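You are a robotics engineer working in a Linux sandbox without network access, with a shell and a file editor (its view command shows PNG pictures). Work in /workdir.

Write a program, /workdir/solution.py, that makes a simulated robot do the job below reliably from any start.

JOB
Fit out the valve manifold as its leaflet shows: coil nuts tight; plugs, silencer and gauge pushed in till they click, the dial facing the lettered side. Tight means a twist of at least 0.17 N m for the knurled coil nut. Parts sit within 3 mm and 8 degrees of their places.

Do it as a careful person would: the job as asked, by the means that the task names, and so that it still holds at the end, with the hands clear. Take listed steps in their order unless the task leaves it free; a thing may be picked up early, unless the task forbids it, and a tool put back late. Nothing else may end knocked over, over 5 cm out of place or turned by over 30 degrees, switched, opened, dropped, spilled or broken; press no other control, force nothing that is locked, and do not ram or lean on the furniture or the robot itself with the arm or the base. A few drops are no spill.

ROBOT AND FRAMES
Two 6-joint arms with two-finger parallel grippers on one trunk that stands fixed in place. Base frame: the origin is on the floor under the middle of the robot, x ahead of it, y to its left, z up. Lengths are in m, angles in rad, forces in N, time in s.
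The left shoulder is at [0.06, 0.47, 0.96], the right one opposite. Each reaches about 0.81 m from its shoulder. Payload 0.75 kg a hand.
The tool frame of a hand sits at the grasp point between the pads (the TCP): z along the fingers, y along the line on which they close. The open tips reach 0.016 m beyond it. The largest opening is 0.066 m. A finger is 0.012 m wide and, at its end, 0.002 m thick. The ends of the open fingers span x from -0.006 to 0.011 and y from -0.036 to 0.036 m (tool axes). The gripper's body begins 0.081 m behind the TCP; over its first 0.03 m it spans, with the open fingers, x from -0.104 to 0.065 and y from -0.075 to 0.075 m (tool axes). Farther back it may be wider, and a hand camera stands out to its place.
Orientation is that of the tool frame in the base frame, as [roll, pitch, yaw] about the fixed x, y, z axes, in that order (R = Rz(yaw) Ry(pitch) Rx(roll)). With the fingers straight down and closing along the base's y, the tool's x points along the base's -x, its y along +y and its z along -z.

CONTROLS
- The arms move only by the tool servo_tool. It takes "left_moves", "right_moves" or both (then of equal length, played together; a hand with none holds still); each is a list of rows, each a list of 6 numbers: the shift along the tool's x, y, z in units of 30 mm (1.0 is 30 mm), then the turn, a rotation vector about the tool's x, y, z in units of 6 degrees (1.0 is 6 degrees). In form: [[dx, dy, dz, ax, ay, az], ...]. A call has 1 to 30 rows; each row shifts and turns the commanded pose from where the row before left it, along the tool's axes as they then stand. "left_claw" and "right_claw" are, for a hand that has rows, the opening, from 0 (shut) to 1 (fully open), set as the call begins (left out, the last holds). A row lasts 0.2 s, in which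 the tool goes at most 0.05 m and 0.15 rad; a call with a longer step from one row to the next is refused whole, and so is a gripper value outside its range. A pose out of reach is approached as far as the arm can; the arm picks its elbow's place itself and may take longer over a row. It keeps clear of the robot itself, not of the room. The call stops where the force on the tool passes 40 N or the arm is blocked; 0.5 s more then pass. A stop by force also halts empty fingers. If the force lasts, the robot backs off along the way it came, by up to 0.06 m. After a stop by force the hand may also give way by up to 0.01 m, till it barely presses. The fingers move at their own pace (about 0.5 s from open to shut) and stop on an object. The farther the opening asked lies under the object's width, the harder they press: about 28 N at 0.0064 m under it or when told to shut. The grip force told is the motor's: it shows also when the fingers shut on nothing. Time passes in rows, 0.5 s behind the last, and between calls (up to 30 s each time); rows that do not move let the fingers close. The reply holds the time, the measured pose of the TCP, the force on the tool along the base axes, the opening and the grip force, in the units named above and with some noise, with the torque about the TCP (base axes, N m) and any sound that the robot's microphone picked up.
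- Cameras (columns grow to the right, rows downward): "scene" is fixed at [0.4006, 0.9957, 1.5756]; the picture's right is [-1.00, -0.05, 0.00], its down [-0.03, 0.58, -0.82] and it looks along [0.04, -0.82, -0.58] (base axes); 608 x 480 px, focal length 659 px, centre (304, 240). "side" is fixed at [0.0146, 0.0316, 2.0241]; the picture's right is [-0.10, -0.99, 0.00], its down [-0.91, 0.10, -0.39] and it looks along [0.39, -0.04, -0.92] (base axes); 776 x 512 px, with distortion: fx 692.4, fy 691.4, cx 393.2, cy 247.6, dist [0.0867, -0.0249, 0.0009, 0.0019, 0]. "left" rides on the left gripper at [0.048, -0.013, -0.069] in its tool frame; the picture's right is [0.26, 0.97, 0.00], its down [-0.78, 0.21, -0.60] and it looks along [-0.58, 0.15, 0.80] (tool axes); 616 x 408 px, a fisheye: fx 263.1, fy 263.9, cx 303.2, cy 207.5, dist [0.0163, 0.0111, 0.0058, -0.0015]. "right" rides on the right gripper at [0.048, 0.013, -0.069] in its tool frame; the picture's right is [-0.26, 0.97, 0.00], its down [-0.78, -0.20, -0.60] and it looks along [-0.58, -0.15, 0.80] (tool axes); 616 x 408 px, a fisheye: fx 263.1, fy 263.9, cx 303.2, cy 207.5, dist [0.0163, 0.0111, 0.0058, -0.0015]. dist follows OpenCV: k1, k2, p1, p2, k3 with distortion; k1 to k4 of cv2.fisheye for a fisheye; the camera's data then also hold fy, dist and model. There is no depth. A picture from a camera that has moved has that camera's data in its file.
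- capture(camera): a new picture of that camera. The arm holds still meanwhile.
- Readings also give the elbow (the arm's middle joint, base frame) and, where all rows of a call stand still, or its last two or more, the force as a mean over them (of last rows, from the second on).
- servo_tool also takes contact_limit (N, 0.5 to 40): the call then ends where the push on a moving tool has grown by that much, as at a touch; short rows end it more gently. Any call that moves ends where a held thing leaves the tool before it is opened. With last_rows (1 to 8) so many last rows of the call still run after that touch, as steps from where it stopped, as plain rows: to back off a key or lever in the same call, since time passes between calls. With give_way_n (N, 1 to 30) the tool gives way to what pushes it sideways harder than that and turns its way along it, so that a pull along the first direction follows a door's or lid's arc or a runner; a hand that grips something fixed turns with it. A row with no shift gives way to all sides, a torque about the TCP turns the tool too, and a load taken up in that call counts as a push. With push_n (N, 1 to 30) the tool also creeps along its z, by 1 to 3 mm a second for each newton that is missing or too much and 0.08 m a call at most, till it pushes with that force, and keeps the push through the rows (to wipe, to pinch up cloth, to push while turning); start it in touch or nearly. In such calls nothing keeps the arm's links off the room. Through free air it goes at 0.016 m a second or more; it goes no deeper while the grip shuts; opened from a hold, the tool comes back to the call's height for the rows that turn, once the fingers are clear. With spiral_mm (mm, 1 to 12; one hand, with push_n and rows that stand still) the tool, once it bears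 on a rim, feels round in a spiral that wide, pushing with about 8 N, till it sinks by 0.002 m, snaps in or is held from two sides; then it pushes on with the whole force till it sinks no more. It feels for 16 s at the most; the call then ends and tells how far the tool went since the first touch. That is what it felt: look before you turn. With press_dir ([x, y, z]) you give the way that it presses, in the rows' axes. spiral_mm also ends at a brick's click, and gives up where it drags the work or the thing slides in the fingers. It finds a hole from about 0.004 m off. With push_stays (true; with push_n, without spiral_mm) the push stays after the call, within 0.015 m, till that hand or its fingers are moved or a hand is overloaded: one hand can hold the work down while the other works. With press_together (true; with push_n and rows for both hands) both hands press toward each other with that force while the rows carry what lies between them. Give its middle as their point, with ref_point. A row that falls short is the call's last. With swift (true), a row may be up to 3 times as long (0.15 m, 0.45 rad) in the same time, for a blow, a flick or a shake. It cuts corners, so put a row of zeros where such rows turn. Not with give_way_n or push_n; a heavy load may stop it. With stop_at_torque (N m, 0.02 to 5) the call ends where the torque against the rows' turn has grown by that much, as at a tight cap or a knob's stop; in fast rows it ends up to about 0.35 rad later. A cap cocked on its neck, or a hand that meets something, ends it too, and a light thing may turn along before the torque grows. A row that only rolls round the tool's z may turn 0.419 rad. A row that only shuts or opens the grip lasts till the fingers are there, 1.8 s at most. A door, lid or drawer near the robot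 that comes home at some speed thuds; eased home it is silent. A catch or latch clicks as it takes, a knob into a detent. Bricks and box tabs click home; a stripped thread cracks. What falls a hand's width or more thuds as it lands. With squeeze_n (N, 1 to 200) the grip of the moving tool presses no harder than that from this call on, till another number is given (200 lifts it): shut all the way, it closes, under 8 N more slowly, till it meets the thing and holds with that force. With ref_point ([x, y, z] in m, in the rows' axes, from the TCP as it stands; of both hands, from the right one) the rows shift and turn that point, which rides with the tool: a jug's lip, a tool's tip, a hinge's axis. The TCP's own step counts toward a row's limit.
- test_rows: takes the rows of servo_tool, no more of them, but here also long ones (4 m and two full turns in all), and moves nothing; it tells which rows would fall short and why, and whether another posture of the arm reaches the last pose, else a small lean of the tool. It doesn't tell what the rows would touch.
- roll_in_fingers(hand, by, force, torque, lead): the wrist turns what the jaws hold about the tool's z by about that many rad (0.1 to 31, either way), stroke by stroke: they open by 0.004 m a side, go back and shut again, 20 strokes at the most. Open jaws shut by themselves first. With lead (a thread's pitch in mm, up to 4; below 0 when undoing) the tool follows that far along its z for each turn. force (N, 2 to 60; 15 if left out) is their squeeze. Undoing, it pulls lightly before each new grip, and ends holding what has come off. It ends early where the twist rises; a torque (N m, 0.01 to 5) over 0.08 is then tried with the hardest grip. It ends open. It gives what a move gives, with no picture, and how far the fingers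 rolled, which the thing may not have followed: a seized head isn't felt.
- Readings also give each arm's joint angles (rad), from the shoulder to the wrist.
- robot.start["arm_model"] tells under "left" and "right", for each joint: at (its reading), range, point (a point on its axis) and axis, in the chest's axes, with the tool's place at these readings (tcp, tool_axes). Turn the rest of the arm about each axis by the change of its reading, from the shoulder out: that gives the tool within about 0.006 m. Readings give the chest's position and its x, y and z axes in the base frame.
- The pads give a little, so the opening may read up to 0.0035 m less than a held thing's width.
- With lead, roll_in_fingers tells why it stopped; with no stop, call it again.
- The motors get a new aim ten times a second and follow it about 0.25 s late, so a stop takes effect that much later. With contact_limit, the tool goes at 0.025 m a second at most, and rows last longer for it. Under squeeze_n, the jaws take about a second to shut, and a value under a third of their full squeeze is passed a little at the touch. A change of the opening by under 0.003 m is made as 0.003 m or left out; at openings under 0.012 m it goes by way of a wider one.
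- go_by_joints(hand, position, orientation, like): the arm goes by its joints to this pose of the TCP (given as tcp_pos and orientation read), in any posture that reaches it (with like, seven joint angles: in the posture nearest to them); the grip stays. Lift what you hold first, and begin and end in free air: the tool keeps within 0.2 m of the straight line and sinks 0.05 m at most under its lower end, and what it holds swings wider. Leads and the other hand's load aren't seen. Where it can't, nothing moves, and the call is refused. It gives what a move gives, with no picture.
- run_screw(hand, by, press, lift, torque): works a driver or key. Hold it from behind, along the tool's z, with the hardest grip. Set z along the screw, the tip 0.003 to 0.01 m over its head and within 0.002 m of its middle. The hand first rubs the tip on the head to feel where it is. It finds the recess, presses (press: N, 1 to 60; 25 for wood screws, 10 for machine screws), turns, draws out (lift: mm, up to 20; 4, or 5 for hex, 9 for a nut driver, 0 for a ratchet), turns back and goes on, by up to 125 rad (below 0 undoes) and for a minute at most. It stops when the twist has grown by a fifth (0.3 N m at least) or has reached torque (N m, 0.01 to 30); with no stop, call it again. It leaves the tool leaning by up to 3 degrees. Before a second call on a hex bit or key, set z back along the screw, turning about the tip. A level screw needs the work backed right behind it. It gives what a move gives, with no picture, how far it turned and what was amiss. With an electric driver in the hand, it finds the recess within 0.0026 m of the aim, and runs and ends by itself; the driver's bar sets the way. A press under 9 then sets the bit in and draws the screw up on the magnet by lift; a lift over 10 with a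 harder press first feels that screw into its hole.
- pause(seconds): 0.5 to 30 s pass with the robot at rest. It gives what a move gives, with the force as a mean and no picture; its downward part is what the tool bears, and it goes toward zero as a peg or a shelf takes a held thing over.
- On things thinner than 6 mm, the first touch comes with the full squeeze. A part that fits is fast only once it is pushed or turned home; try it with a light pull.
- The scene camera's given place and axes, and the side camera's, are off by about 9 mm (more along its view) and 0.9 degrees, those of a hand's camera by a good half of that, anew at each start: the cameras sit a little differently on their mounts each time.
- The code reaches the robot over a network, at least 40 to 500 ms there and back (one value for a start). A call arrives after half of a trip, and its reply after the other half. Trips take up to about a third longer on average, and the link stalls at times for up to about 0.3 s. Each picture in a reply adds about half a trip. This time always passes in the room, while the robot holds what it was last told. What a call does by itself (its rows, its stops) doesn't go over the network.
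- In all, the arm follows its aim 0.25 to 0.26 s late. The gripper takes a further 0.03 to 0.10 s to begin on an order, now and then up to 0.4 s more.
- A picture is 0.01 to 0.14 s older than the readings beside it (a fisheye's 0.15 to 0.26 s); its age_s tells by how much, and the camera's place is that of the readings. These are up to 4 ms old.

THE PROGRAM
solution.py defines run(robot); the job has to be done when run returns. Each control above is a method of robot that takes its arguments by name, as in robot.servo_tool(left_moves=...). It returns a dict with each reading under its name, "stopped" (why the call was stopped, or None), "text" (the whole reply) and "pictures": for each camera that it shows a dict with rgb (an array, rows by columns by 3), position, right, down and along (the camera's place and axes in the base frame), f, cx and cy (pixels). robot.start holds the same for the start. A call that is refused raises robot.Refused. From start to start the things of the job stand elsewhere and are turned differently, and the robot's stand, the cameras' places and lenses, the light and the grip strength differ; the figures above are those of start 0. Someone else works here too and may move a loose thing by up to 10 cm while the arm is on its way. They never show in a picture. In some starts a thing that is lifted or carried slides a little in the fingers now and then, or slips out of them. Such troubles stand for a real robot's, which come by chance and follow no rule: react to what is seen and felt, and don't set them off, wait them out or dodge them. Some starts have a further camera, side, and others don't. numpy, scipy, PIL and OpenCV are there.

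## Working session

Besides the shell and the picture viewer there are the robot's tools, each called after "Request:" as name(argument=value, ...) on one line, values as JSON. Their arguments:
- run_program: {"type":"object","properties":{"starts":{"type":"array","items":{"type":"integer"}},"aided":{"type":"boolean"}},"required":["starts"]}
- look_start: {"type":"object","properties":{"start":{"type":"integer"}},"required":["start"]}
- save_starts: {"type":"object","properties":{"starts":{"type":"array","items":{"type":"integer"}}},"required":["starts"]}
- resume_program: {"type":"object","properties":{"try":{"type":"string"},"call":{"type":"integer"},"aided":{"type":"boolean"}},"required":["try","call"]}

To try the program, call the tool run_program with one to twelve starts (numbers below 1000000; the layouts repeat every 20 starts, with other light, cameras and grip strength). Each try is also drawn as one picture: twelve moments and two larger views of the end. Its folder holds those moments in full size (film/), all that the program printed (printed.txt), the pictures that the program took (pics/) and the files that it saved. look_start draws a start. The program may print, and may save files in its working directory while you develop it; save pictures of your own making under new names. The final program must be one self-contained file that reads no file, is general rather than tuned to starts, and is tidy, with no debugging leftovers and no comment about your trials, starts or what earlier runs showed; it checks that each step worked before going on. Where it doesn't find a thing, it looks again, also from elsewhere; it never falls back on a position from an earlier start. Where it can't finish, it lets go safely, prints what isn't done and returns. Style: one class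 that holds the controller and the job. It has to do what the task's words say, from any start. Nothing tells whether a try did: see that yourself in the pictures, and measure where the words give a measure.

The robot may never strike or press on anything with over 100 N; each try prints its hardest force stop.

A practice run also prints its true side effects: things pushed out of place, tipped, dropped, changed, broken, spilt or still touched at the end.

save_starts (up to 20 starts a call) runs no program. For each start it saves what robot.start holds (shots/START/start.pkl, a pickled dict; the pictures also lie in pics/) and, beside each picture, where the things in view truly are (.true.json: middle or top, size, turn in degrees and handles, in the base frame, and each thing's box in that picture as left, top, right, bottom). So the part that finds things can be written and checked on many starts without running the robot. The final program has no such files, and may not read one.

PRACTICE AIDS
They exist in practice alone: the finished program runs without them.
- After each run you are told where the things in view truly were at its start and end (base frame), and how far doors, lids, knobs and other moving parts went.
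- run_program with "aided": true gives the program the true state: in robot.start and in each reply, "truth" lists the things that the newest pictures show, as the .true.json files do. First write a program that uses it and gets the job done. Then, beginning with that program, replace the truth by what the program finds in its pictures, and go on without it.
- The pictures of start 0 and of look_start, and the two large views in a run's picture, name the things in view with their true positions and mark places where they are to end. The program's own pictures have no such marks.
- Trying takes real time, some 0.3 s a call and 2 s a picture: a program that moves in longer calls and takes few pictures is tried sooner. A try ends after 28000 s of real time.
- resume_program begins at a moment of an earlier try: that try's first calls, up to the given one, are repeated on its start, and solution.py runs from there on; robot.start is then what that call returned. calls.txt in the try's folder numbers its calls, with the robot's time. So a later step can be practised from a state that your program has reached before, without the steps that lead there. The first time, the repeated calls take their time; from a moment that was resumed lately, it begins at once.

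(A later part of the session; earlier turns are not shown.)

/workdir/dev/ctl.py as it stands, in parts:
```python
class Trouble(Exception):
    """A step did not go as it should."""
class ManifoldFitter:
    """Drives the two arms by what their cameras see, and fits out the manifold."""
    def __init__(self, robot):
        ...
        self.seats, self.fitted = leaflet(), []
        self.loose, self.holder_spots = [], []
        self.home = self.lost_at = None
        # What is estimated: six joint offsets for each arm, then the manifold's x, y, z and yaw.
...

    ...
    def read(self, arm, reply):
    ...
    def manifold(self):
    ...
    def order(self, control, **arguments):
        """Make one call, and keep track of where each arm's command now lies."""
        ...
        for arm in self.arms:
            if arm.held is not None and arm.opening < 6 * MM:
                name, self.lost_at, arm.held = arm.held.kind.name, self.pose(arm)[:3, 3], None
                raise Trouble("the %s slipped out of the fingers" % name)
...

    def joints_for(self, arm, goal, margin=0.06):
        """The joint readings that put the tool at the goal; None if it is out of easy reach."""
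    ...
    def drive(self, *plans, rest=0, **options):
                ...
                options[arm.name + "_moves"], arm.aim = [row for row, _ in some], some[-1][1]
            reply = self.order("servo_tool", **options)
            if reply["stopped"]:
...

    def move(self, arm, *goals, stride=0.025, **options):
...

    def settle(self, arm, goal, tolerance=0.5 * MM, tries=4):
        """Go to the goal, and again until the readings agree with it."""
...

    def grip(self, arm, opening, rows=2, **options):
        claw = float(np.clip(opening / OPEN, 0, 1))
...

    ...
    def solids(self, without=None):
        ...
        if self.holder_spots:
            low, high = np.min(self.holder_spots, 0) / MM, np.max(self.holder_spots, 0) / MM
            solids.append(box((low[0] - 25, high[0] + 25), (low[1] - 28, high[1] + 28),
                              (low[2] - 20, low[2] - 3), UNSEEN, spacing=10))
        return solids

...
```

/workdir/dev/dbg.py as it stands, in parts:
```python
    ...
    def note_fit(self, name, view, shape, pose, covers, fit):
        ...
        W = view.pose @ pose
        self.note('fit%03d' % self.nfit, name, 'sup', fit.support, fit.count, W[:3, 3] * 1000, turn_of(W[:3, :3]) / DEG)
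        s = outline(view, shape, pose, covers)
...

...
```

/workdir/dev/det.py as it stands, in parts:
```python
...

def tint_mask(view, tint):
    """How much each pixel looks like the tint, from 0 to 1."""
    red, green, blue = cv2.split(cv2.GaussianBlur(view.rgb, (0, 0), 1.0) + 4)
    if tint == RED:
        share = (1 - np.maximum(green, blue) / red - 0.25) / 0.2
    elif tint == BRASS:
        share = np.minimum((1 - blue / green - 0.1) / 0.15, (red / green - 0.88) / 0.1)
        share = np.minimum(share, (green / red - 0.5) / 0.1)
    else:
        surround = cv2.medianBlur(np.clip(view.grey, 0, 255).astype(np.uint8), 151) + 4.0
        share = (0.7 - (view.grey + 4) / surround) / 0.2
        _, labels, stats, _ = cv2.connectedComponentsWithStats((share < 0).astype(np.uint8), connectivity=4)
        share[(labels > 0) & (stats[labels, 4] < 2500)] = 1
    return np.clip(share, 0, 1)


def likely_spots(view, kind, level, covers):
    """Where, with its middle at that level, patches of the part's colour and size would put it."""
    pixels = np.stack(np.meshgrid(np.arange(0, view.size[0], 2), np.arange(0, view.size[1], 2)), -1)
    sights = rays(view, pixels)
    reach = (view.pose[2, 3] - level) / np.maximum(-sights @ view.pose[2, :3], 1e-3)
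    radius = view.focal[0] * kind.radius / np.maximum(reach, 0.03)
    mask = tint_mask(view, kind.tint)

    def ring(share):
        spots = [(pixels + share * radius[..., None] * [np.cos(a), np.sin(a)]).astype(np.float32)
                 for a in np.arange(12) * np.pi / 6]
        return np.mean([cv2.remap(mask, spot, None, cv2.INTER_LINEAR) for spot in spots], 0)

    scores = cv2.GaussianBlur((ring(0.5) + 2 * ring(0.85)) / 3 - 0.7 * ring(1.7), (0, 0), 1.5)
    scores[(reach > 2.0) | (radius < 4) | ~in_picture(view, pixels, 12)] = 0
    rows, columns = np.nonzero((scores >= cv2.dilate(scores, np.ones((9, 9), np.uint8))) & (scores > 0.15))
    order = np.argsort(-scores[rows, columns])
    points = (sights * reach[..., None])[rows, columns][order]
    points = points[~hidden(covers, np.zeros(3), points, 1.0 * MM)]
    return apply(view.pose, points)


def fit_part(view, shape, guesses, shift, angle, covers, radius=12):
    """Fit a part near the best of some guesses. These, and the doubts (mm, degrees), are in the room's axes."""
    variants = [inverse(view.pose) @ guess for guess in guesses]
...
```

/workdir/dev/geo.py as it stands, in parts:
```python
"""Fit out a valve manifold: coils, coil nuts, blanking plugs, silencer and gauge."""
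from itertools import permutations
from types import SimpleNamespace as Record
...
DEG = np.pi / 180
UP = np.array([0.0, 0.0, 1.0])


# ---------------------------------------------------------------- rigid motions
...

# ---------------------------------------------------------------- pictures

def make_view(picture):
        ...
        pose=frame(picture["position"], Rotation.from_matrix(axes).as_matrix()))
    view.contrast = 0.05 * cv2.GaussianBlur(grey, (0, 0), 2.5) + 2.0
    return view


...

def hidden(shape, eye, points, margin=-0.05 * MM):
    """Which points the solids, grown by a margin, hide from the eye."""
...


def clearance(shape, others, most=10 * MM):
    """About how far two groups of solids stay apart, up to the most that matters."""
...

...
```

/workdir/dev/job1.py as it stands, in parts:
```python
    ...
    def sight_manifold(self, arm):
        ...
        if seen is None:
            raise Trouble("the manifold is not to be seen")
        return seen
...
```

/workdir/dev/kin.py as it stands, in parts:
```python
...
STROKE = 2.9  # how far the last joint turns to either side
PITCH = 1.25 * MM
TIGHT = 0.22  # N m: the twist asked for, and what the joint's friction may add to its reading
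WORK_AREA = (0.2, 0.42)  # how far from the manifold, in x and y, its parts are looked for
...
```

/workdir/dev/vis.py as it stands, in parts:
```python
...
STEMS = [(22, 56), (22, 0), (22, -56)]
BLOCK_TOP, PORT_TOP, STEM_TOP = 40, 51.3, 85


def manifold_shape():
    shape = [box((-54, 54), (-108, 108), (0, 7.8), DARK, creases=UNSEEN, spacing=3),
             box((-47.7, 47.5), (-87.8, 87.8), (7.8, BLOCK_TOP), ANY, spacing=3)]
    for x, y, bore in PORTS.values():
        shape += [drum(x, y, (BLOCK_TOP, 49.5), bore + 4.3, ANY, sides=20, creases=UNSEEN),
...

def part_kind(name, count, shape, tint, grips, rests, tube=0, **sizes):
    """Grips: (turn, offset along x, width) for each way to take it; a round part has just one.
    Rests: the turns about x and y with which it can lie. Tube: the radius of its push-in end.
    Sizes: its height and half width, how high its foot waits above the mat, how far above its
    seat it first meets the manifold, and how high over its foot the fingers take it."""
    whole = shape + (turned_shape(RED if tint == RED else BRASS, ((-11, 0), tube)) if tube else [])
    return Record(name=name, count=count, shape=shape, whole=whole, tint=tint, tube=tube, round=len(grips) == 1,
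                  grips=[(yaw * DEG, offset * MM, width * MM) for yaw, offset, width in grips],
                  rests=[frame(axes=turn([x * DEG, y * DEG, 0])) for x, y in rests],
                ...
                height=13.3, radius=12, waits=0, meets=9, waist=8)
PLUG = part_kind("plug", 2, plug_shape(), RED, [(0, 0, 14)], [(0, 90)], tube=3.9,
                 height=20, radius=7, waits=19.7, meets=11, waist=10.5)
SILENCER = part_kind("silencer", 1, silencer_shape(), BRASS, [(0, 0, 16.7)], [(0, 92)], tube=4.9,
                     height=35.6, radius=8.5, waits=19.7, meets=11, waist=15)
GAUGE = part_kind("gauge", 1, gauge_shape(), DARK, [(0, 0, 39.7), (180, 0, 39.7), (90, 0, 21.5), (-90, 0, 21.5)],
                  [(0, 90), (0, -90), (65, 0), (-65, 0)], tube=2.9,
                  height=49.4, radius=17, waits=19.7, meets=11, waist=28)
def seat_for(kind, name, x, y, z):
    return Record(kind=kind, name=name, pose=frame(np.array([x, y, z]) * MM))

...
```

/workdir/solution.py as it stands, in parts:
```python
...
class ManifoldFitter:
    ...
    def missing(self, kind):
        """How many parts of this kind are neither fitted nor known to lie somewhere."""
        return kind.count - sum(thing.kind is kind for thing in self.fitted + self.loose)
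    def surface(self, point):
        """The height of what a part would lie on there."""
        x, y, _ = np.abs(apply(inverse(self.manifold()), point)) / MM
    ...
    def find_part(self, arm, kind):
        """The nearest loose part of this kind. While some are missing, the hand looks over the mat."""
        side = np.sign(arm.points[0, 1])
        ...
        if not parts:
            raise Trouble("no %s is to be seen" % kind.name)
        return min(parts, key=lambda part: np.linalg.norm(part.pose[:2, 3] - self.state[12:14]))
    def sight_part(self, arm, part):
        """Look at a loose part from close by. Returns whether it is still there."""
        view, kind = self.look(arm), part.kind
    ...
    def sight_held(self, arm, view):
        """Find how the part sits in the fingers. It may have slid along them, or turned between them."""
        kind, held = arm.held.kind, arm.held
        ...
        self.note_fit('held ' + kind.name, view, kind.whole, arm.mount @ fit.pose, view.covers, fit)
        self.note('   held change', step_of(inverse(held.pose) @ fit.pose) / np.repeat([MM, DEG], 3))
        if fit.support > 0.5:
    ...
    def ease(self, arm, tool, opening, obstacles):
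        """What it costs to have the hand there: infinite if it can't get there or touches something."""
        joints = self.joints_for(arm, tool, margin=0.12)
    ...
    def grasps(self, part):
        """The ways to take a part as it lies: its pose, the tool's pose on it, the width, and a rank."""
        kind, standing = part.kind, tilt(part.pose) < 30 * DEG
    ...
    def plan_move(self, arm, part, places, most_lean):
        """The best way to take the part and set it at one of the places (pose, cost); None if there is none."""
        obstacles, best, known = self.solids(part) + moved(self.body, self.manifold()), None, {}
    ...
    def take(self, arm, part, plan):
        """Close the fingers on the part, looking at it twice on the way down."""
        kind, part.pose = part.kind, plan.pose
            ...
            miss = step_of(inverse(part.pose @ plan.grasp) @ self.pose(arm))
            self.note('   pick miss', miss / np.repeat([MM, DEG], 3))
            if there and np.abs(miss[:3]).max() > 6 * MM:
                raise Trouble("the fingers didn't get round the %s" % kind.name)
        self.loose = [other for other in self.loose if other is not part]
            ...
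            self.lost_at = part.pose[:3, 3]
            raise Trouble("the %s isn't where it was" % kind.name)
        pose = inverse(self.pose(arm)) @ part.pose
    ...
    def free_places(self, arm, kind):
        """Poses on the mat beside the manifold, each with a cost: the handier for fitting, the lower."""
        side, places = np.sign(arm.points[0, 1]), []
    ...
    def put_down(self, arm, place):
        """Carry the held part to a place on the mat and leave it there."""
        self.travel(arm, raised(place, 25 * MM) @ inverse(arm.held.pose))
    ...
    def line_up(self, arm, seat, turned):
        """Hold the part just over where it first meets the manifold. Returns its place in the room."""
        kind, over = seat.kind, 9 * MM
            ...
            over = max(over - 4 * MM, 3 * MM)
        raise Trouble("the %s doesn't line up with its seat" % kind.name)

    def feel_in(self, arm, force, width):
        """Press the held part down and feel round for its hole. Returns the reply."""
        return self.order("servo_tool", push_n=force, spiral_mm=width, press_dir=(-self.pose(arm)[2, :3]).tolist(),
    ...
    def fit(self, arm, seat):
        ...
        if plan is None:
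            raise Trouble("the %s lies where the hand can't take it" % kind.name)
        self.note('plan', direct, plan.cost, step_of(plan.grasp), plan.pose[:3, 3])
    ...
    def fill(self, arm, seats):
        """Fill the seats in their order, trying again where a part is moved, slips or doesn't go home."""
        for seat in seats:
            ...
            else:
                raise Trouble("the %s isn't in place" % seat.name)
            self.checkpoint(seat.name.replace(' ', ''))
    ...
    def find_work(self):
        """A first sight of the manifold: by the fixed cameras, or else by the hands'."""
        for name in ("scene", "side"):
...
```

View /tmp/m.png

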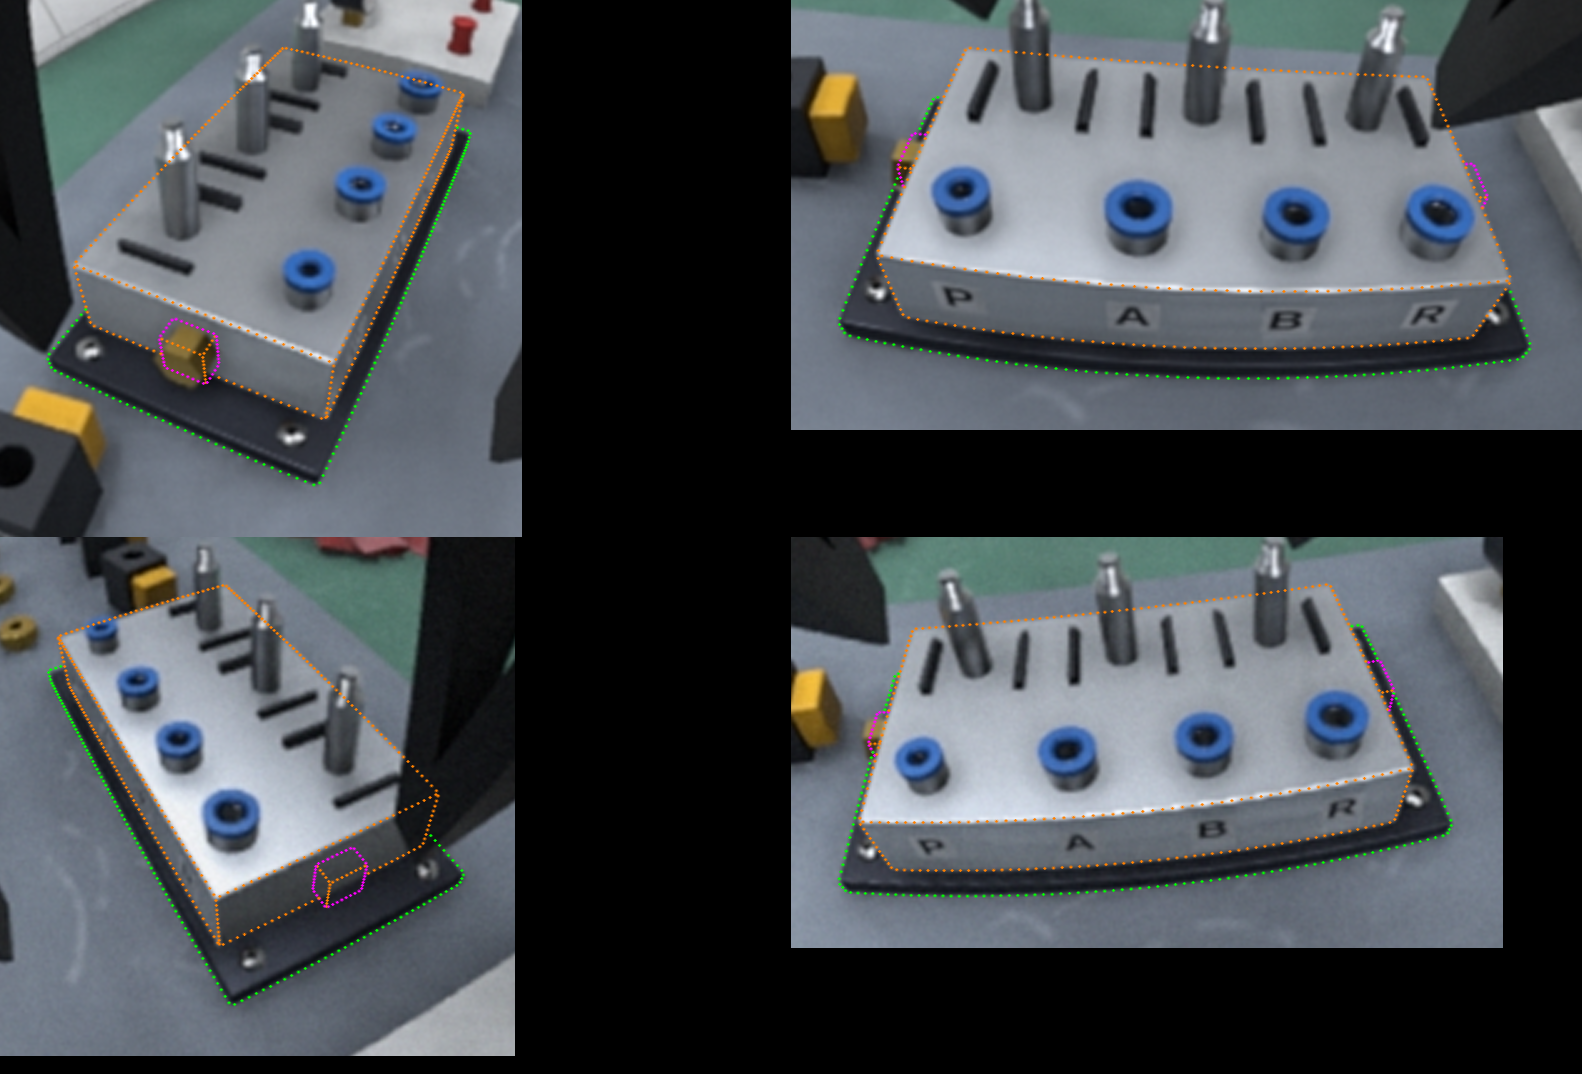

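```bash
cd /workdir/dev; cp job2.py old/job2_c4.py; cp det.py old/det_c4.py; python3 - <<'E'
s=open('vis.py').read()
s=s.replace('''             box((-47.7, 47.5), (-87.8, 87.8), (7.8, BLOCK_TOP), ANY, spacing=3)]
''','''             box((-47.7, 47.5), (-87.8, 87.8), (7.8, BLOCK_TOP), ANY, spacing=3),
             box((-9, 9), (87.8, 100), (15, 32), UNSEEN, creases=UNSEEN)]
''')
open('vis.py','w').write(s)
s=open('geo.py').read()
old=s[s.index("def hidden("):s.index("def clearance(")]
new='''def entry(part, eye, sights, margin=0.0):
    """At what multiple of each sight from the eye it enters a solid, grown by a margin; infinite if it misses."""
    rate = sights @ part.planes[:, :3].T
    share = (part.planes[:, 3] + margin - part.planes[:, :3] @ eye) / np.where(rate == 0, 1e-12, rate)
    enter = np.where(rate < 0, share, 0).max(1, initial=0)
    return np.where(enter < np.where(rate >= 0, share, np.inf).min(1, initial=np.inf), enter, np.inf)


def hidden(shape, eye, points, margin=-0.05 * MM):
    """Which points the solids, grown by a margin, hide from the eye."""
    result = np.zeros(len(points), bool)
    sights = points - eye
    directions = unit(sights)
    for part in shape:
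        offset = part.middle - eye
        near = np.flatnonzero(~result & (offset @ offset - (directions @ offset) ** 2
                                         < (part.radius + 2 * abs(margin)) ** 2))
        result[near] = entry(part, eye, sights[near], margin) < 1
    return result


'''
s=s.replace(old,new)
s=s.replace('''    view.contrast = 0.05''','''    view.masks = {}
    view.contrast = 0.05''')
open('geo.py','w').write(s)
s=open('det.py').read()
old=s[s.index("def tint_mask("):]
new='''def tint_mask(view, tint):
    """How much each pixel looks like the tint, from 0 to 1."""
    if tint not in view.masks:
        red, green, blue = cv2.split(cv2.GaussianBlur(view.rgb, (0, 0), 1.0) + 4)
        if tint == RED:
            share = (1 - np.maximum(green, blue) / red - 0.25) / 0.2
        elif tint == BRASS:
            share = np.minimum((1 - blue / green - 0.1) / 0.15, (red / green - 0.88) / 0.1)
            share = np.minimum(share, (green / red - 0.5) / 0.1)
        else:
            share = (0.7 - (view.grey + 4) / np.percentile(view.grey + 4, 65)) / 0.2
            share = 1 - share if tint == LIGHT else share
        view.masks[tint] = np.clip(share, 0, 1).astype(np.float32)
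    return view.masks[tint]


def likely_sights(view, kind, level):
    """The directions, likeliest first, of patches with the part's colour and the size it has at that level."""
    pixels = np.stack(np.meshgrid(np.arange(0, view.size[0], 2), np.arange(0, view.size[1], 2)), -1)
    sights = rays(view, pixels) @ view.pose[:3, :3].T
    reach = (view.pose[2, 3] - level) / np.maximum(-sights[..., 2], 1e-3)
    radius = view.focal[0] * kind.radius / np.maximum(reach, 0.03)
    mask = tint_mask(view, kind.tint)
    if kind.tint == DARK:  # a dial or a label counts with what surrounds it
        _, labels, stats, _ = cv2.connectedComponentsWithStats((mask == 0).astype(np.uint8), connectivity=4)
        mask = np.maximum(mask, (labels > 0) & (stats[labels, 4] < 5 * radius.max() ** 2))

    def ring(share):
        spots = [(pixels + share * radius[..., None] * [np.cos(a), np.sin(a)]).astype(np.float32)
                 for a in np.arange(12) * np.pi / 6]
        return np.mean([cv2.remap(mask, spot, None, cv2.INTER_LINEAR) for spot in spots], 0)

    scores = cv2.GaussianBlur((ring(0.5) + 2 * ring(0.85)) / 3 - 0.7 * ring(1.7), (0, 0), 1.5)
    scores[(reach > 0.5) | ~in_picture(view, pixels, 12)] = 0
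    rows, columns = np.nonzero((scores >= cv2.dilate(scores, np.ones((9, 9), np.uint8))) & (scores > 0.15))
    return sights[rows, columns][np.argsort(-scores[rows, columns])]


def likeness(view, shape, pose, covers):
    """How much of a shape (pose in the camera's frame) has its own colours in the picture."""
    solids, eye = moved(shape, pose), np.zeros(3)
    corners = project(view, np.vstack([part.edges[:, :3] for part in solids]))
    pixels = np.stack(np.meshgrid(*np.linspace(corners.min(0), corners.max(0), 18).T), -1).reshape(-1, 2)
    sights = rays(view, pixels)
    depths = np.array([entry(part, eye, sights) for part in solids])
    own = np.flatnonzero(np.isfinite(depths.min(0)) & in_picture(view, pixels))
    own = own[~hidden(covers, eye, sights[own] * depths.min(0)[own, None], 1.0 * MM)]
    shares = [tint_mask(view, solids[nearest].tint)[row, column]
              for nearest, (column, row) in zip(depths.argmin(0)[own], np.rint(pixels[own]).astype(int))]
    return float(np.mean(shares)) if shares else 0.0


def fit_part(view, shape, guesses, shift, angle, covers, radius=12):
    """Fit a part near the best of some guesses. These, and the doubts (mm, degrees), are in the room's axes."""
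    variants = [inverse(view.pose) @ guess for guess in guesses]
    found = [match + (pose,) for pose in variants for match in slide(view, shape, pose, radius, covers, 2)]
    fits = []
    for _, pose, variant in sorted(found, key=lambda match: -match[0])[:3 + len(guesses) // 8]:
        axes = np.kron(np.eye(2), (view.pose @ variant)[:3, :3])
        fit = refine(view, shape, pose, variant, axes.T @ spread(shift, angle) @ axes, covers)
        fit.like = likeness(view, shape, fit.pose, covers)
        fit.merit = fit.support * fit.like * fit.count ** 0.25
        fit.support *= min(fit.like / 0.6, 1)
        fits.append(fit)
    best = max(fits, key=lambda fit: fit.merit, default=None)
    if best is None or best.count < 20:
        return Record(pose=guesses[0], support=0.0, count=0)
    best.pose = view.pose @ best.pose
    return best
'''
s=s.replace(old,new)
open('det.py','w').write(s)
E
cat > job2.py <<'E'

    # ------------------------------------------------------------ finding the parts

    def missing(self, kind):
        """How many parts of this kind are neither fitted nor known to lie somewhere."""
        return kind.count - sum(thing.kind is kind for thing in self.fitted + self.loose)

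    def surface(self, point):
        """The height of what a part would lie on there."""
        x, y, _ = np.abs(apply(inverse(self.manifold()), point)) / MM
        if x < 48 and y < 88:
            return self.state[14] + BLOCK_TOP * MM
        on_holder = self.holder_spots and np.all((point > np.min(self.holder_spots, 0) - HOLDER_RIM)[:2]
                                                 & (point < np.max(self.holder_spots, 0) + HOLDER_RIM)[:2])
        return self.state[14] + (PLUG.waits if on_holder else 0)

    def spots(self, view, kind, covers, fallen):
        """Where parts of this kind may be, by colour and size: the points on which they would rest."""
        eye, spots = view.pose[:3, 3], []
        middle = kind.radius if fallen else max(kind.height - kind.radius, kind.height / 2)
        for sight in likely_sights(view, kind, self.state[14] + middle + PLUG.waits):
            for level in self.state[14] + np.array([BLOCK_TOP * MM, PLUG.waits, 0] if fallen else [kind.waits]):
                point = eye + sight * (level + middle - eye[2]) / sight[2]
                if self.surface(point) > level - 5 * MM:
                    break
            in_sight = not hidden(covers, np.zeros(3), apply(inverse(view.pose), [point]), 1.0 * MM)[0]
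            if in_sight and np.all(np.abs(point - self.home[:3, 3])[:2] < WORK_AREA):
                spots.append(point - middle * UP)
        return spots

    def note_part(self, kind, fit):
        """Keep a fit that is good and isn't of a known part. Returns whether it was kept."""
        self.note('spot', kind.name, fit.pose[:3, 3] * 1000, tilt(fit.pose) / DEG, fit.support, getattr(fit, 'like', 0), fit.count)
        new = all(np.linalg.norm((fit.pose - part.pose)[:3, 3]) > 12 * MM for part in self.loose)
        if fit.support > 0.7 and new and self.missing(kind) > 0:
            self.loose.append(Record(kind=kind, pose=fit.pose, seat=None))
            return True
        return False

    def spot_standing(self, arm, view, kind):
        """Note the parts of this kind that a picture shows standing as the kit has them."""
        for spot in self.spots(view, kind, self.covers(arm, view), fallen=False)[:6]:
            if self.missing(kind) > 0:
                guesses = [upright(spot, yaw) for yaw in YAWS[:1 if kind.round else None]]
                fit = fit_part(view, kind.shape, guesses, (15, 15, 2), (1, 1, 15), self.covers(arm, view))
                if self.note_part(kind, fit) and kind.tube and not self.taken[kind.name]:
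                    self.holder_spots.append(fit.pose[:3, 3])

    def spot_fallen(self, arm, kind, spot):
        """Look closely at a spot for a part of this kind, in any of the ways that it can lie."""
        obstacles = self.solids() + moved(self.body, self.manifold())
        tools = [frame(spot + (60 * MM + kind.height) * UP + turn([0, 0, yaw]) @ [-0.08 * np.tan(lean), 0, 0],
                       hand_axes(yaw, lean)) for yaw in YAWS[::2] for lean in np.array([0, 20, 35]) * DEG]
        cost, tool = min(((self.ease(arm, tool, OPEN, obstacles), tool) for tool in tools), key=lambda pair: pair[0])
        if np.isfinite(cost):
            self.travel(arm, tool, OPEN)
            view = self.look(arm)
            covers = self.covers(arm, view)
            nearby = [other for other in self.spots(view, kind, covers, fallen=True)
                      if np.linalg.norm(other - spot) < 45 * MM]
            for foot in nearby[:2]:
                guesses = [resting(kind, rest, foot, yaw) for rest in kind.rests
                           for yaw in YAWS[:1 if kind.round and abs(rest[2, 2]) > 0.9 else None]]
                fit = fit_part(view, kind.whole, guesses, (15, 15, 5), (6, 6, 15), covers, radius=20)
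                self.note_fit(kind.name, view, kind.whole, inverse(view.pose) @ fit.pose, covers, fit)
                if self.note_part(kind, fit):
                    return

    def find_part(self, arm, kind):
        """The nearest loose part of this kind. While some are missing, the hand looks over the mat."""
        side, examined = np.sign(arm.points[0, 1]), []
        places = [self.home[:3, 3] + (x, side * y, 0) for x, y in ((0, 0.22), (-0.1, 0.28), (0.08, 0.2), (0, 0.08))]
        places.insert(1, self.state[12:15].copy())
        if self.lost_at is not None:
            places.insert(0, np.r_[self.lost_at[:2], self.state[14]])
        lookouts = [pose for poses in zip(*[self.viewpoints(arm, place) for place in places]) for pose in poses]
        for index, pose in enumerate(lookouts[:14]):
            if self.missing(kind) > 0:
                self.travel(arm, pose, OPEN)
                view = self.look(arm)
                for other in (PLUG, SILENCER, GAUGE) if kind.tube else (COIL, NUT):
                    if self.taken[other.name] == 0:
                        self.spot_standing(arm, view, other)
                if index or self.taken[kind.name]:
                    for spot in self.spots(view, kind, self.covers(arm, view), fallen=True)[:3]:
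                        if self.missing(kind) > 0 and sum(np.linalg.norm(spot - s) < 15 * MM for s in examined) < 2:
                            examined.append(spot)
                            self.spot_fallen(arm, kind, spot)
        self.lost_at = None
        parts = [part for part in self.loose if part.kind is kind]
        if not parts:
            raise Trouble("no %s is to be seen" % kind.name)
        return min(parts, key=lambda part: np.linalg.norm(part.pose[:2, 3] - self.state[12:14]))

    def sight_part(self, arm, part):
        """Look at a loose part from close by. Returns whether it is still there."""
        view, kind = self.look(arm), part.kind
        covers = self.covers(arm, view, part)
        standing = tilt(part.pose) < 4 * DEG
        shape = kind.shape if standing else kind.whole
        fit = fit_part(view, shape, [part.pose], (6, 6, 3), (0.7, 0.7, 6) if standing else (3, 3, 6), covers, radius=24)
        self.note_fit(kind.name, view, shape, inverse(view.pose) @ fit.pose, covers, fit)
        if fit.support > 0.55:
            part.pose = untwisted(fit.pose, part.pose) if kind.round else fit.pose
        return fit.support > 0.55

    def sight_held(self, arm, view):
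        """Find how the part sits in the fingers. It may have slid along them, or turned between them."""
        kind, held = arm.held.kind, arm.held
        from_tool = Record(**{**vars(view), "pose": inverse(arm.mount)})
        guesses = [frame((0, 0, depth * MM)) @ held.pose for depth in (0, 5)]
        fit = fit_part(from_tool, kind.whole, guesses, (3, 0.4, 3), (0.5, 4, 0.5), view.covers, radius=16)
        self.note_fit('held ' + kind.name, view, kind.whole, arm.mount @ fit.pose, view.covers, fit)
        self.note('   held change', step_of(inverse(held.pose) @ fit.pose) / np.repeat([MM, DEG], 3))
        if fit.support > 0.5:
            held.pose = fit.pose

    def sight_seat(self, arm, seat):
        """The pose of the part in a seat, relative to the seat; None if it shows none from any side."""
        kind = seat.kind
        for pose in [None] + list(self.viewpoints(arm, self.state[12:15].copy()))[::-1][:2]:
            if pose is not None:
                self.travel(arm, pose, OPEN)
            view = self.look(arm)
            seen = self.see_manifold(arm, view)
            place = (self.manifold() if seen is None else seen) @ seat.pose
            covers = self.covers(arm, view)
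            guesses = [raised(place, share * kind.meets) @ upright((0, 0, 0), yaw) for share in (0, 0.3, 0.8)
                       for yaw in YAWS[:1 if kind.round else None:2]]
            fit = fit_part(view, kind.shape, guesses, (0.5, 0.5, 5), (1.5, 1.5, 12), covers)
            self.note_fit('seated ' + kind.name, view, kind.shape, inverse(view.pose) @ fit.pose, covers, fit)
            self.note('SEATED', seat.name, step_of(inverse(place) @ fit.pose) / np.repeat([MM, DEG], 3))
            if fit.support > 0.55 and np.linalg.norm((fit.pose - place)[:2, 3]) < 4 * MM:
                return inverse(place) @ fit.pose
        return None

    # ------------------------------------------------------------ taking and carrying a part

    def ease(self, arm, tool, opening, obstacles):
        """What it costs to have the hand there: infinite if it can't get there or touches something."""
        joints = self.joints_for(arm, tool, margin=0.12)
        if joints is None or self.joints_for(arm, raised(tool, self.state[14] + CLEAR - tool[2, 3]), 0.03) is None:
            return np.inf
        hand = moved(hand_shape(opening), tool)
        gap = min(clearance(hand, obstacles, 8 * MM), lowest(hand[-2:], np.eye(4)) - self.state[14])
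        cost = abs(joints[5]) + 2 * abs(joints[3]) + 15 * (np.pi - tilt(tool)) + (8 * MM - gap) / MM
        return cost if gap > 1.5 * MM else np.inf

    def grasps(self, part):
        """The ways to take a part as it lies: its pose, the tool's pose on it, the width, and a rank."""
        kind, standing = part.kind, tilt(part.pose) < 30 * DEG
        floor = lowest(kind.shape, part.pose)
        poses = [part.pose]
        if kind.round and abs(part.pose[2, 2]) > 0.7:
            poses = [part.pose @ upright((0, 0, 0), yaw) for yaw in YAWS]
        elif kind.round:
            level = np.arctan2(part.pose[2, 1], part.pose[2, 0])
            poses = [part.pose @ upright((0, 0, 0), level + yaw) for yaw in (0, np.pi)]
        for pose in poses:
            for rank, (yaw, offset, width) in enumerate(kind.grips):
                for lean in np.arange(-180, 180, 10) * DEG:
                    tool = pose @ frame((offset, 0, kind.waist), hand_axes(yaw, lean)) @ frame((0, 0, 5 * MM - TIP))
                    if tilt(tool) > 135 * DEG and abs(tool[2, 1]) < 0.4:
                        corner = apply(tool, np.array([[-6, 0, 16.6], [11, 0, 16.6]]) * MM)[:, 2].min()
                        tool = raised(tool, max(floor + (3 if standing else 1) * MM - corner, 0))
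                        yield Record(pose=pose, grasp=inverse(pose) @ tool, width=width, rank=rank)

    def plan_move(self, arm, part, places, most_lean=52 * DEG):
        """The best way to take the part and set it at one of the places (pose, cost); None if there is none."""
        obstacles, best, known = self.solids(part) + moved(self.body, self.manifold()), None, {}

        def ease(tool, opening):
            key = np.rint(1e4 * tool).astype(int).tobytes()
            if key not in known:
                known[key] = self.ease(arm, tool, opening, obstacles)
            return known[key]

        for way in sorted(self.grasps(part), key=lambda way: -tilt(way.pose @ way.grasp)):
            least = way.rank + 15 * (np.pi - tilt(way.pose @ way.grasp))
            ends = [(cost + 15 * (np.pi - tilt(place @ way.grasp)), cost, place) for place, cost in places
                    if np.pi - tilt(place @ way.grasp) < most_lean]
            if not ends or best is not None and least + min(end[0] for end in ends) >= best.cost - 0.5:
                continue
            start = way.rank + ease(way.pose @ way.grasp, way.width + 14 * MM)
            for least, cost, place in sorted(ends, key=lambda end: end[0]):
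                if start + least < (np.inf if best is None else best.cost - 0.5):
                    cost += start + ease(place @ way.grasp, way.width + 8 * MM)
                    if cost < (np.inf if best is None else best.cost):
                        best = Record(cost=cost, end=place, **vars(way))
        return best

    def take(self, arm, part, plan):
        """Close the fingers on the part, looking at it twice on the way down."""
        kind, part.pose = part.kind, plan.pose
        tool = part.pose @ plan.grasp
        above = -lowest(kind.shape, frame(axes=DOWN) @ part.pose) - tool[2, 3] + TIP + 8 * MM
        self.travel(arm, raised(tool, above + 10 * MM), plan.width + 14 * MM)
        there = self.sight_part(arm, part)
        if there:
            tool = part.pose @ plan.grasp
            self.go(arm, raised(tool, above), raised(tool, 1.5 * MM), stride=0.005, rest=1)
            there = self.sight_part(arm, part)
            miss = step_of(inverse(part.pose @ plan.grasp) @ self.pose(arm))
            self.note('   pick miss', miss / np.repeat([MM, DEG], 3))
            if there and np.abs(miss[:3]).max() > 6 * MM:
                raise Trouble("the fingers didn't get round the %s" % kind.name)
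        self.loose = [other for other in self.loose if other is not part]
        self.taken[kind.name] += 1
        if there:
            self.grip(arm, 0, rows=4)
        if not there or abs(arm.opening + 1 * MM - plan.width) > 4 * MM:
            self.lost_at = part.pose[:3, 3]
            raise Trouble("the %s isn't where it was" % kind.name)
        pose = inverse(self.pose(arm)) @ part.pose
        pose[1, 3] = inverse(plan.grasp)[1, 3]
        arm.held = Record(kind=kind, pose=pose, width=plan.width, engaged=part.seat is not None, clicked=False)

    def rise(self, arm, height=45 * MM):
        self.go(arm, raised(self.pose(arm), 15 * MM), raised(self.pose(arm), height), stride=0.012)

    def held_from(self, arm, place):
        """How far the held part's foot is from a place."""
        return (self.pose(arm) @ arm.held.pose - place)[:3, 3]

    def hold_at(self, arm, place, height):
        """Bring the held part to a height over a place; the soft arm presses it against whatever it meets.
        Returns the height that it gets to."""
        self.move(arm, raised(place, height) @ inverse(arm.held.pose), stride=0.004, rest=1)
        self.note('   at', self.held_from(arm, place) / MM)
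        return self.held_from(arm, place)[2]

    def holds_fast(self, arm, place):
        """Whether the held part stays under a light pull."""
        height = self.held_from(arm, place)[2]
        return self.hold_at(arm, place, height + 10 * MM) < height + 3.5 * MM

    def release(self, arm):
        """Open the fingers and lift the hand clear."""
        arm.held = None
        self.grip(arm, arm.opening + 16 * MM)
        self.rise(arm)

    def free_places(self, arm, kind):
        """Poses on the mat beside the manifold, each with a cost: the handier for fitting, the lower."""
        side, places = np.sign(arm.points[0, 1]), []
        spots = apply(self.manifold(), [(x, side * y, 0) for y in (0.17, 0.2) for x in (0.01, 0.04)])
        spot = max(spots, key=lambda spot: min([np.linalg.norm((part.pose[:3, 3] - spot)[:2])
                                                for part in self.loose] + [0.07]))
        for rest in kind.rests:
            for yaw in YAWS[::2]:
                pose = resting(kind, rest, spot, yaw)
                lying = abs(pose[2, 2]) < 0.7
                turned = np.arctan2(-pose[1, 2], -pose[0, 2]) - bearing(arm, spot) if lying else yaw
                for spin in YAWS[::6] if kind.round and lying else (0,):
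                    places.append((pose @ upright((0, 0, 0), spin), 60 * tilt(pose) + 10 * abs(wrap(turned))))
        return places

    def put_down(self, arm, place):
        """Carry the held part to a place on the mat and leave it there."""
        self.travel(arm, raised(place, 25 * MM) @ inverse(arm.held.pose))
        self.sight_held(arm, self.look(arm))
        self.hold_at(arm, place, -3 * MM)
        self.lost_at = place[:3, 3]
        self.release(arm)

    def let_go(self, arm):
        """After a mishap: set down what the hand carries, open it and lift it clear."""
        if arm.held is None or arm.held.engaged:
            return self.release(arm)
        self.rise(arm)
        obstacles = self.solids() + moved(self.body, self.manifold())
        options = [(self.ease(arm, pose @ inverse(arm.held.pose), arm.opening, obstacles) + cost, pose)
                   for pose, cost in self.free_places(arm, arm.held.kind)]
        self.put_down(arm, min(options, key=lambda option: option[0])[1])

    # ------------------------------------------------------------ fitting a part

    def line_up(self, arm, turned):
        """Hold the part just over where it first meets the manifold. Returns its place in the room."""
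        kind, over = arm.held.kind, 12 * MM
        above = max(kind.meets + 20 * MM, (STEM_TOP + 8) * MM + kind.meets * bool(kind.tube) - turned[2, 3])
        self.travel(arm, raised(self.manifold() @ turned, above) @ inverse(arm.held.pose))
        for _ in range(6):
            view = self.look(arm)
            self.sight_held(arm, view)
            seen = self.see_manifold(arm, view)
            if seen is None:
                self.sight_manifold(arm)
            else:
                place = upright(apply(seen, turned[:3, 3]), heading(seen @ turned))
                self.note('   line', self.held_from(arm, place) / MM)
            if seen is None or np.linalg.norm(self.held_from(arm, place)[:2]) > 20 * MM:
                self.travel(arm, raised(self.manifold() @ turned, above) @ inverse(arm.held.pose))
                continue
            self.hold_at(arm, place, kind.meets + over)
            if over < 12 * MM and np.linalg.norm(self.held_from(arm, place)[:2]) < 1.5 * MM:
                return place
            over = max(over - 4 * MM, 4 * MM)
        if seen is None or np.linalg.norm(self.held_from(arm, place)[:2]) > 3 * MM:
            raise Trouble("the %s doesn't line up with its seat" % kind.name)
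        return place

    def feel_in(self, arm, force, width):
        """Press the held part down and feel round for its hole."""
        self.order("servo_tool", push_n=force, spiral_mm=width, press_dir=(-self.pose(arm)[2, :3]).tolist(),
                   **{arm.name + "_moves": [[0.0] * 6] * 3})

    def roll(self, arm, angle, pace=0.4, **options):
        """Turn the last joint alone, to this reading. Returns whether a twist ended the turn."""
        count = int(abs(arm.aim[5] - angle) / pace) + 1
        rows = [[0, 0, 0, 0, 0, (arm.aim[5] - angle) / count / (6 * DEG)]] * count
        arm.aim = np.r_[arm.aim[:5], angle]
        return "torque" in (self.order("servo_tool", **{arm.name + "_moves": rows}, **options)["stopped"] or "")

    def slip_on(self, arm, place):
        """Let a coil down over its stem and between the two ribs. Returns whether it got there."""
        if not arm.held.engaged and self.hold_at(arm, place, 22 * MM) > 29 * MM:
            self.feel_in(arm, 8, 4)
        arm.held.engaged = self.held_from(arm, place)[2] < 29 * MM
        return arm.held.engaged and any(self.hold_at(arm, place @ upright((0, 0, 0), swing * DEG), -6 * MM) < 2.2 * MM
                                        for swing in (0, 4, -4))

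    def screw_on(self, arm, place):
        """Start a nut on its thread and turn it, stroke by stroke. Returns whether it ended tight."""
        self.hold_at(arm, place, 2 * MM)
        if arm.joints[5] < 1 - STROKE:
            self.roll(arm, 1.5 - STROKE)
        stopped = self.roll(arm, max(arm.joints[5] - np.pi, -STROKE), stop_at_torque=0.15)
        arm.held.engaged = self.holds_fast(arm, place)
        if not arm.held.engaged:
            return False
        self.hold_at(arm, place, 2 * MM)
        grasp, width, arm.held = arm.held.pose, arm.held.width, None
        middle = place[:3, 3] + (1.5 * MM + grasp[2, 3]) * UP
        for _ in range(16):
            self.grip(arm, width + 14 * MM)
            self.roll(arm, STROKE)
            if np.abs(self.pose(arm)[:3, 3] - middle).max() > 2.5 * MM:
                self.go(arm, untwisted(frame(middle, DOWN), self.pose(arm)), stride=0.004)
            self.drive((arm, [arm.joints + play(arm, arm.joints).mean(0)]), **{arm.name + "_claw": 0.0}, rest=1)
            if arm.opening < width - 4 * MM:
                raise Trouble("the coil nut isn't on its thread")
            if stopped and self.roll(arm, STROKE - 0.7, pace=0.05, stop_at_torque=TIGHT):
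                return True
            stopped = self.roll(arm, -STROKE, stop_at_torque=0.15)
        return False

    def push_in(self, arm, place, home):
        """Feel a tube end into its port and, if it is held as it should be, push it until it clicks."""
        held = arm.held
        if not held.engaged:
            self.feel_in(arm, 12 if home else 5, 3)
            held.engaged = held.clicked or self.held_from(arm, place)[2] < 6 * MM
        for force in held.kind.pushes if held.engaged and home else ():
            if not held.clicked:
                self.feel_in(arm, force, 2)
                self.note('   felt', self.held_from(arm, place) / MM)
        return home and held.engaged and (held.clicked or self.holds_fast(arm, place))

    def fit(self, arm, seat):
        """One attempt to get a part into its seat. Returns whether it was felt to go home."""
        kind = seat.kind
        part = next((part for part in self.loose if part.seat is seat), None) or self.find_part(arm, kind)
        places = [(self.manifold() @ seat.pose @ upright((0, 0, 0), yaw), 0 if kind.round or not yaw else 50)
                  for yaw in YAWS[:None if kind.round or kind.tube and not part.seat else 1]]
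        plan = self.plan_move(arm, part, places, 8 * DEG) if kind is NUT else self.plan_move(arm, part, places)
        direct = plan is not None
        plan = plan or part.seat is None and self.plan_move(arm, part, self.free_places(arm, kind))
        if not plan:
            self.loose = [other for other in self.loose if other is not part]
            self.lost_at = part.pose[:3, 3]
            raise Trouble("the %s lies where the hand can't take it" % kind.name)
        self.note('plan', direct, plan.cost, step_of(plan.grasp), plan.pose[:3, 3])
        turned = inverse(self.manifold()) @ plan.end
        home = tilt(plan.grasp) > 150 * DEG and (kind.round or abs(heading(turned)) < DEG)
        self.take(arm, part, plan)
        if not direct:
            self.rise(arm)
            self.put_down(arm, plan.end)
            return False
        for _ in range(3):
            if arm.held.engaged:
                place = self.manifold() @ turned
                place[:2, 3] += self.held_from(arm, place)[:2]
                if not kind.round:
                    self.hold_at(arm, place, self.held_from(arm, place)[2] + 1 * MM)
            else:
                self.rise(arm)
                seat.approached = True
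                place = self.line_up(arm, turned)
            held = arm.held
            done = (self.push_in(arm, place, home) if kind.tube else
                    self.screw_on(arm, place) if kind is NUT else self.slip_on(arm, place))
            if held.engaged:
                self.release(arm)
                return done
        raise Trouble("the %s doesn't go on" % kind.name)

    def check(self, arm, seat, done):
        """Look at a seat: its part is fitted, or is to be taken hold of again, or isn't there."""
        self.loose = [part for part in self.loose if part.seat is not seat]
        found = self.sight_seat(arm, seat)
        if found is None:
            seat.approached = False
            self.lost_at = apply(self.manifold(), seat.pose[:3, 3]) if self.lost_at is None else self.lost_at
        elif done and found[2, 3] < 2.3 * MM and (seat.kind.round or abs(heading(found)) < 6 * DEG):
            self.fitted.append(seat)
        else:
            self.loose.append(Record(kind=seat.kind, pose=self.manifold() @ seat.pose @ found, seat=seat))

    def fill(self, arm, seats, station):
        """Fill the seats in their order, trying again where a part is moved, slips or doesn't go home."""
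        for seat in seats:
            for _ in range(10):
                try:
                    if arm.held is not None or self.shaken:
                        self.let_go(arm)
                    self.shaken = False
                    if np.linalg.norm((station - self.manifold())[:2, 3]) > 25 * MM:
                        self.bring(arm, station)
                    done = not seat.approached or any(part.seat is seat for part in self.loose)
                    done = done and self.fit(arm, seat)
                    if seat.approached:
                        self.check(arm, seat, done)
                except (Trouble, self.robot.Refused) as trouble:
                    print("%s: %s" % (seat.name, trouble))
                    self.shaken = True
                if any(seat is other for other in self.fitted):
                    break
            else:
                raise Trouble("the %s isn't in place" % seat.name)
            self.checkpoint(seat.name.replace(' ', ''))

    # ------------------------------------------------------------ the job

    def find_work(self):
        """A first sight of the manifold: by the fixed cameras, or else by the hands'."""
        for name in ("scene", "side"):
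            if name in self.robot.start["pictures"]:
                view = make_view(self.robot.start["pictures"][name])
                fit = find_manifold(view, view.pose, self.body)
                if fit is not None:
                    pose = view.pose @ fit.pose
                    self.state[12:] = np.r_[pose[:3, 3], heading(pose)]
                    return
        raise Trouble("the manifold is not to be seen")

    def bring(self, arm, station):
        """Slide the manifold to where this arm can work on it from above: first along the mat's edge if it
        lies farther back."""
        corner = upright((station[0, 3], *self.state[13:15]), 0)
        self.slide_manifold(*[corner] * bool(self.state[12] > station[0, 3] + 40 * MM), station)
        self.park(next(other for other in self.arms if other is not arm))
        self.checkpoint('LR'[arm.name == 'right'])

    def work(self):
        left, right = self.arms
        self.find_work()
        for arm in self.arms:
            self.park(arm)
            self.survey(arm)
            self.park(arm)
        self.home = self.manifold()
        self.checkpoint('a')
        self.fill(left, self.seats[:6], upright((0.405, 0.11, self.state[14]), 0))
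        self.fill(right, self.seats[6:], upright((0.425, -0.065, self.state[14]), 0))
        self.slide_manifold(self.home, pushing=True)
        for arm in self.arms:
            self.park(arm)
E
python3 - <<'E'
s=open('vis.py').read()
s=s.replace("def part_kind(name, count, shape, tint, grips, rests, tube=0, **sizes):","def part_kind(name, count, shape, tint, grips, rests, tube=0, pushes=(), **sizes):")
s=s.replace("Tube: the radius of its push-in end.\n","Tube: the radius of its push-in end.\n    Pushes: the forces (N) with which to push that home, one after the other.\n")
s=s.replace("tint=tint, tube=tube, round=len(grips) == 1,\n","tint=tint, tube=tube, pushes=pushes,\n                  round=len(grips) == 1,\n")
s=s.replace("[(0, 90)], tube=3.9,","[(0, 90)], tube=3.9, pushes=(24, 30),")
s=s.replace("[(0, 92)], tube=4.9,","[(0, 92)], tube=4.9, pushes=(18, 26),")
s=s.replace("(-65, 0)], tube=2.9,","(-65, 0)], tube=2.9, pushes=(17, 23),")
s=s.replace("pose=frame(np.array([x, y, z]) * MM))","pose=frame(np.array([x, y, z]) * MM), approached=False)")
s=s.replace("BLOCK_TOP, PORT_TOP, STEM_TOP = 40, 51.3, 85\n","BLOCK_TOP, PORT_TOP, STEM_TOP = 40, 51.3, 85\nHOLDER_RIM = np.array([25, 29, 0]) * MM  # how far the holder of the push-in parts reaches beyond them\n")
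open('vis.py','w').write(s)
s=open('geo.py').read()
s=s.replace("UP = np.array([0.0, 0.0, 1.0])\n","UP = np.array([0.0, 0.0, 1.0])\nYAWS = np.arange(24) * 15 * DEG\n")
s=s.replace("from itertools","from collections import Counter\nfrom itertools")
open('geo.py','w').write(s)
s=open('kin.py').read()
s=s.replace("PITCH = 1.25 * MM\n","").replace("TIGHT = 0.22 ","TIGHT = 0.21 ")
open('kin.py','w').write(s)
s=open('ctl.py').read()
s=s.replace("        self.loose, self.holder_spots = [], []\n","        self.loose, self.holder_spots, self.taken = [], [], Counter()\n        self.shaken = False\n")
s=s.replace('''            if arm.held is not None and arm.opening < 6 * MM:
''','''            if arm.held is not None and "snap" in str(reply.get("heard")):
                arm.held.clicked = True
            if arm.held is not None and arm.opening < 6 * MM:
''')
s=s[:s.index("    def settle(")]+s[s.index("    def grip("):]
s=s.replace('''            low, high = np.min(self.holder_spots, 0) / MM, np.max(self.holder_spots, 0) / MM
            solids.append(box((low[0] - 25, high[0] + 25), (low[1] - 28, high[1] + 28),
                              (low[2] - 20, low[2] - 3), UNSEEN, spacing=10))
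''','''            low, high = np.min(self.holder_spots, 0) - HOLDER_RIM, np.max(self.holder_spots, 0) + HOLDER_RIM
            low[2], high[2] = low[2] - PLUG.waits, low[2] - 3 * MM
            solids.append(box(*np.c_[low, high] / MM, UNSEEN, spacing=10))
''')
open('ctl.py','w').write(s)
s=open('dbg.py').read()
s=s.replace("'sup', fit.support, fit.count,","'sup', fit.support, getattr(fit, 'like', ''), fit.count,")
open('dbg.py','w').write(s)
E
sh mk.sh job1.py job2.py xt.py
cat > t4.py <<'E'
# offline: standing detection + likeness on recorded views
import sys,time,glob
from devtools import *
exec(open('../solution.py').read().split('import pickle, traceback')[0])
np.set_printoptions(precision=2,suppress=True,linewidth=170)
def fitter(run):
    d=glob.glob('/workdir/runs/%s*'%run)[0]
    class R: pass
    r=R(); r.start=pickle.load(open(d+'/log.pkl','rb'))[0][2]; r.log=[]
    F=ManifoldFitter(r); F.home=upright((.55,-.03,.745),0); return F
if __name__=='__main__':
  for run,ks in (('026',(0,1,2,3,4,5,6,7,11)),('012',range(0,12))):
    V=run_views(run); F=fitter(run)
    for k in ks:
        v=V[k]; F.state=V[k+1].meta['state'] if k<8 else v.meta['state']; arm=F.arms[v.meta['arm']=='right']
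        F.loose=[];F.holder_spots=[]; out=[]
        F.note=lambda *a: out.append('%s %d,%d %.2f/%.2f'%(a[1][-4:],*a[2][:2],a[4],a[5]))
        t=time.time()
        for kind in (PLUG,SILENCER,GAUGE) if arm.name=='right' else (COIL,NUT): F.spot_standing(arm,v,kind)
        print(run,k,'%.0fs'%(time.time()-t),' | '.join(out))
E
python3 t4.py
```

```text
026 0 5s coil 572,130 0.99/0.86 | coil 573,198 0.99/0.87 | coil 724,185 0.20/0.49 | coil 578,63 0.47/0.57 | coil 531,65 0.55/0.50 | coil 513,65 0.29/0.38 |  nut 506,124 0.01/0.07
026 1 5s coil 569,125 0.98/0.77 | coil 569,191 0.99/0.64 | coil 735,155 0.11/0.30 | coil 542,61 0.20/0.53 | coil 621,-299 0.36/0.48 | coil 521,61 0.16/0.47 |  nut 489,124 0.87/0.97 |  nut 614,-400 0.29/0.80
026 2 4s coil 570,195 0.95/0.91 | coil 569,261 0.93/0.84 | coil 571,128 0.95/0.96 |  nut 491,129 0.98/0.96 |  nut 617,-322 0.47/0.72 |  nut 490,195 1.00/0.97 |  nut 614,-235 0.22/0.32
026 3 5s coil 569,127 0.94/0.91 | coil 565,126 0.29/0.92 | coil 732,159 0.21/0.50 | coil 527,58 0.57/0.88 | coil 527,58 0.53/0.89 | coil 677,184 0.14/0.55
026 4 2s plug 523,-199 0.98/0.91 | plug 702,135 0.30/0.90 | plug 703,136 0.32/0.90 | plug 695,166 0.41/0.82 | ncer 485,121 0.40/0.83 | ncer 592,-278 0.99/0.90 | auge 593,-199 0.85/0.94
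026 5 4s plug 521,-210 0.96/0.89 | plug 700,113 0.49/0.93 | plug 700,112 0.50/0.93 | plug 702,115 0.51/0.93 | plug 755,74 0.19/0.43 | ncer 591,-290 0.99/0.94 | auge 556,122 0.55/0.80 | auge 509,-147 0.33/0.63 | auge 507,-146 0.36/0.69 | auge 591,-209 0.82/0.93
026 6 3s plug 525,-218 0.94/0.86 | plug 525,-300 0.96/0.89 | ncer 472,93 0.23/0.52 | ncer 482,170 0.20/0.54 | ncer 554,85 0.36/0.71 | ncer 595,-298 0.96/0.92 | auge 543,157 0.61/0.81 | auge 541,92 0.43/0.74 | auge 542,211 0.75/0.67
026 7 3s plug 694,113 0.40/0.89 | plug 684,139 0.42/0.82 | plug 521,-212 1.00/0.96 | plug 760,232 0.40/0.68 | plug 528,-212 0.00/0.00 | ncer 483,101 0.23/0.52 | ncer 483,159 0.30/0.58 | ncer 483,162 0.26/0.57 | ncer 475,342 0.36/0.54 | ncer 383,341 0.20/0.64 | ncer 421,340 0.16/0.63 | auge 590,-212 0.90/0.94
026 11 3s coil 571,127 1.00/0.94 | coil 570,259 0.92/0.86 | coil 571,193 1.00/0.88 |  nut 490,259 0.84/0.93 |  nut 491,193 0.83/0.96 |  nut 491,125 0.97/0.97Traceback (most recent call last):
  File "/workdir/dev/t4.py", line 13, in <module>
    V=run_views(run); F=fitter(run)
  File "/workdir/dev/devtools.py", line 56, in run_views
    log=pickle.load(open(d+'/log.pkl','rb')); f=open(d+'/views.pkl','rb'); out=[]
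                                                ~~~~^^^^^^^^^^^^^^^^^^^^^
FileNotFoundError: [Errno 2] No such file or directory: '/workdir/runs/012_start6/views.pkl'
```

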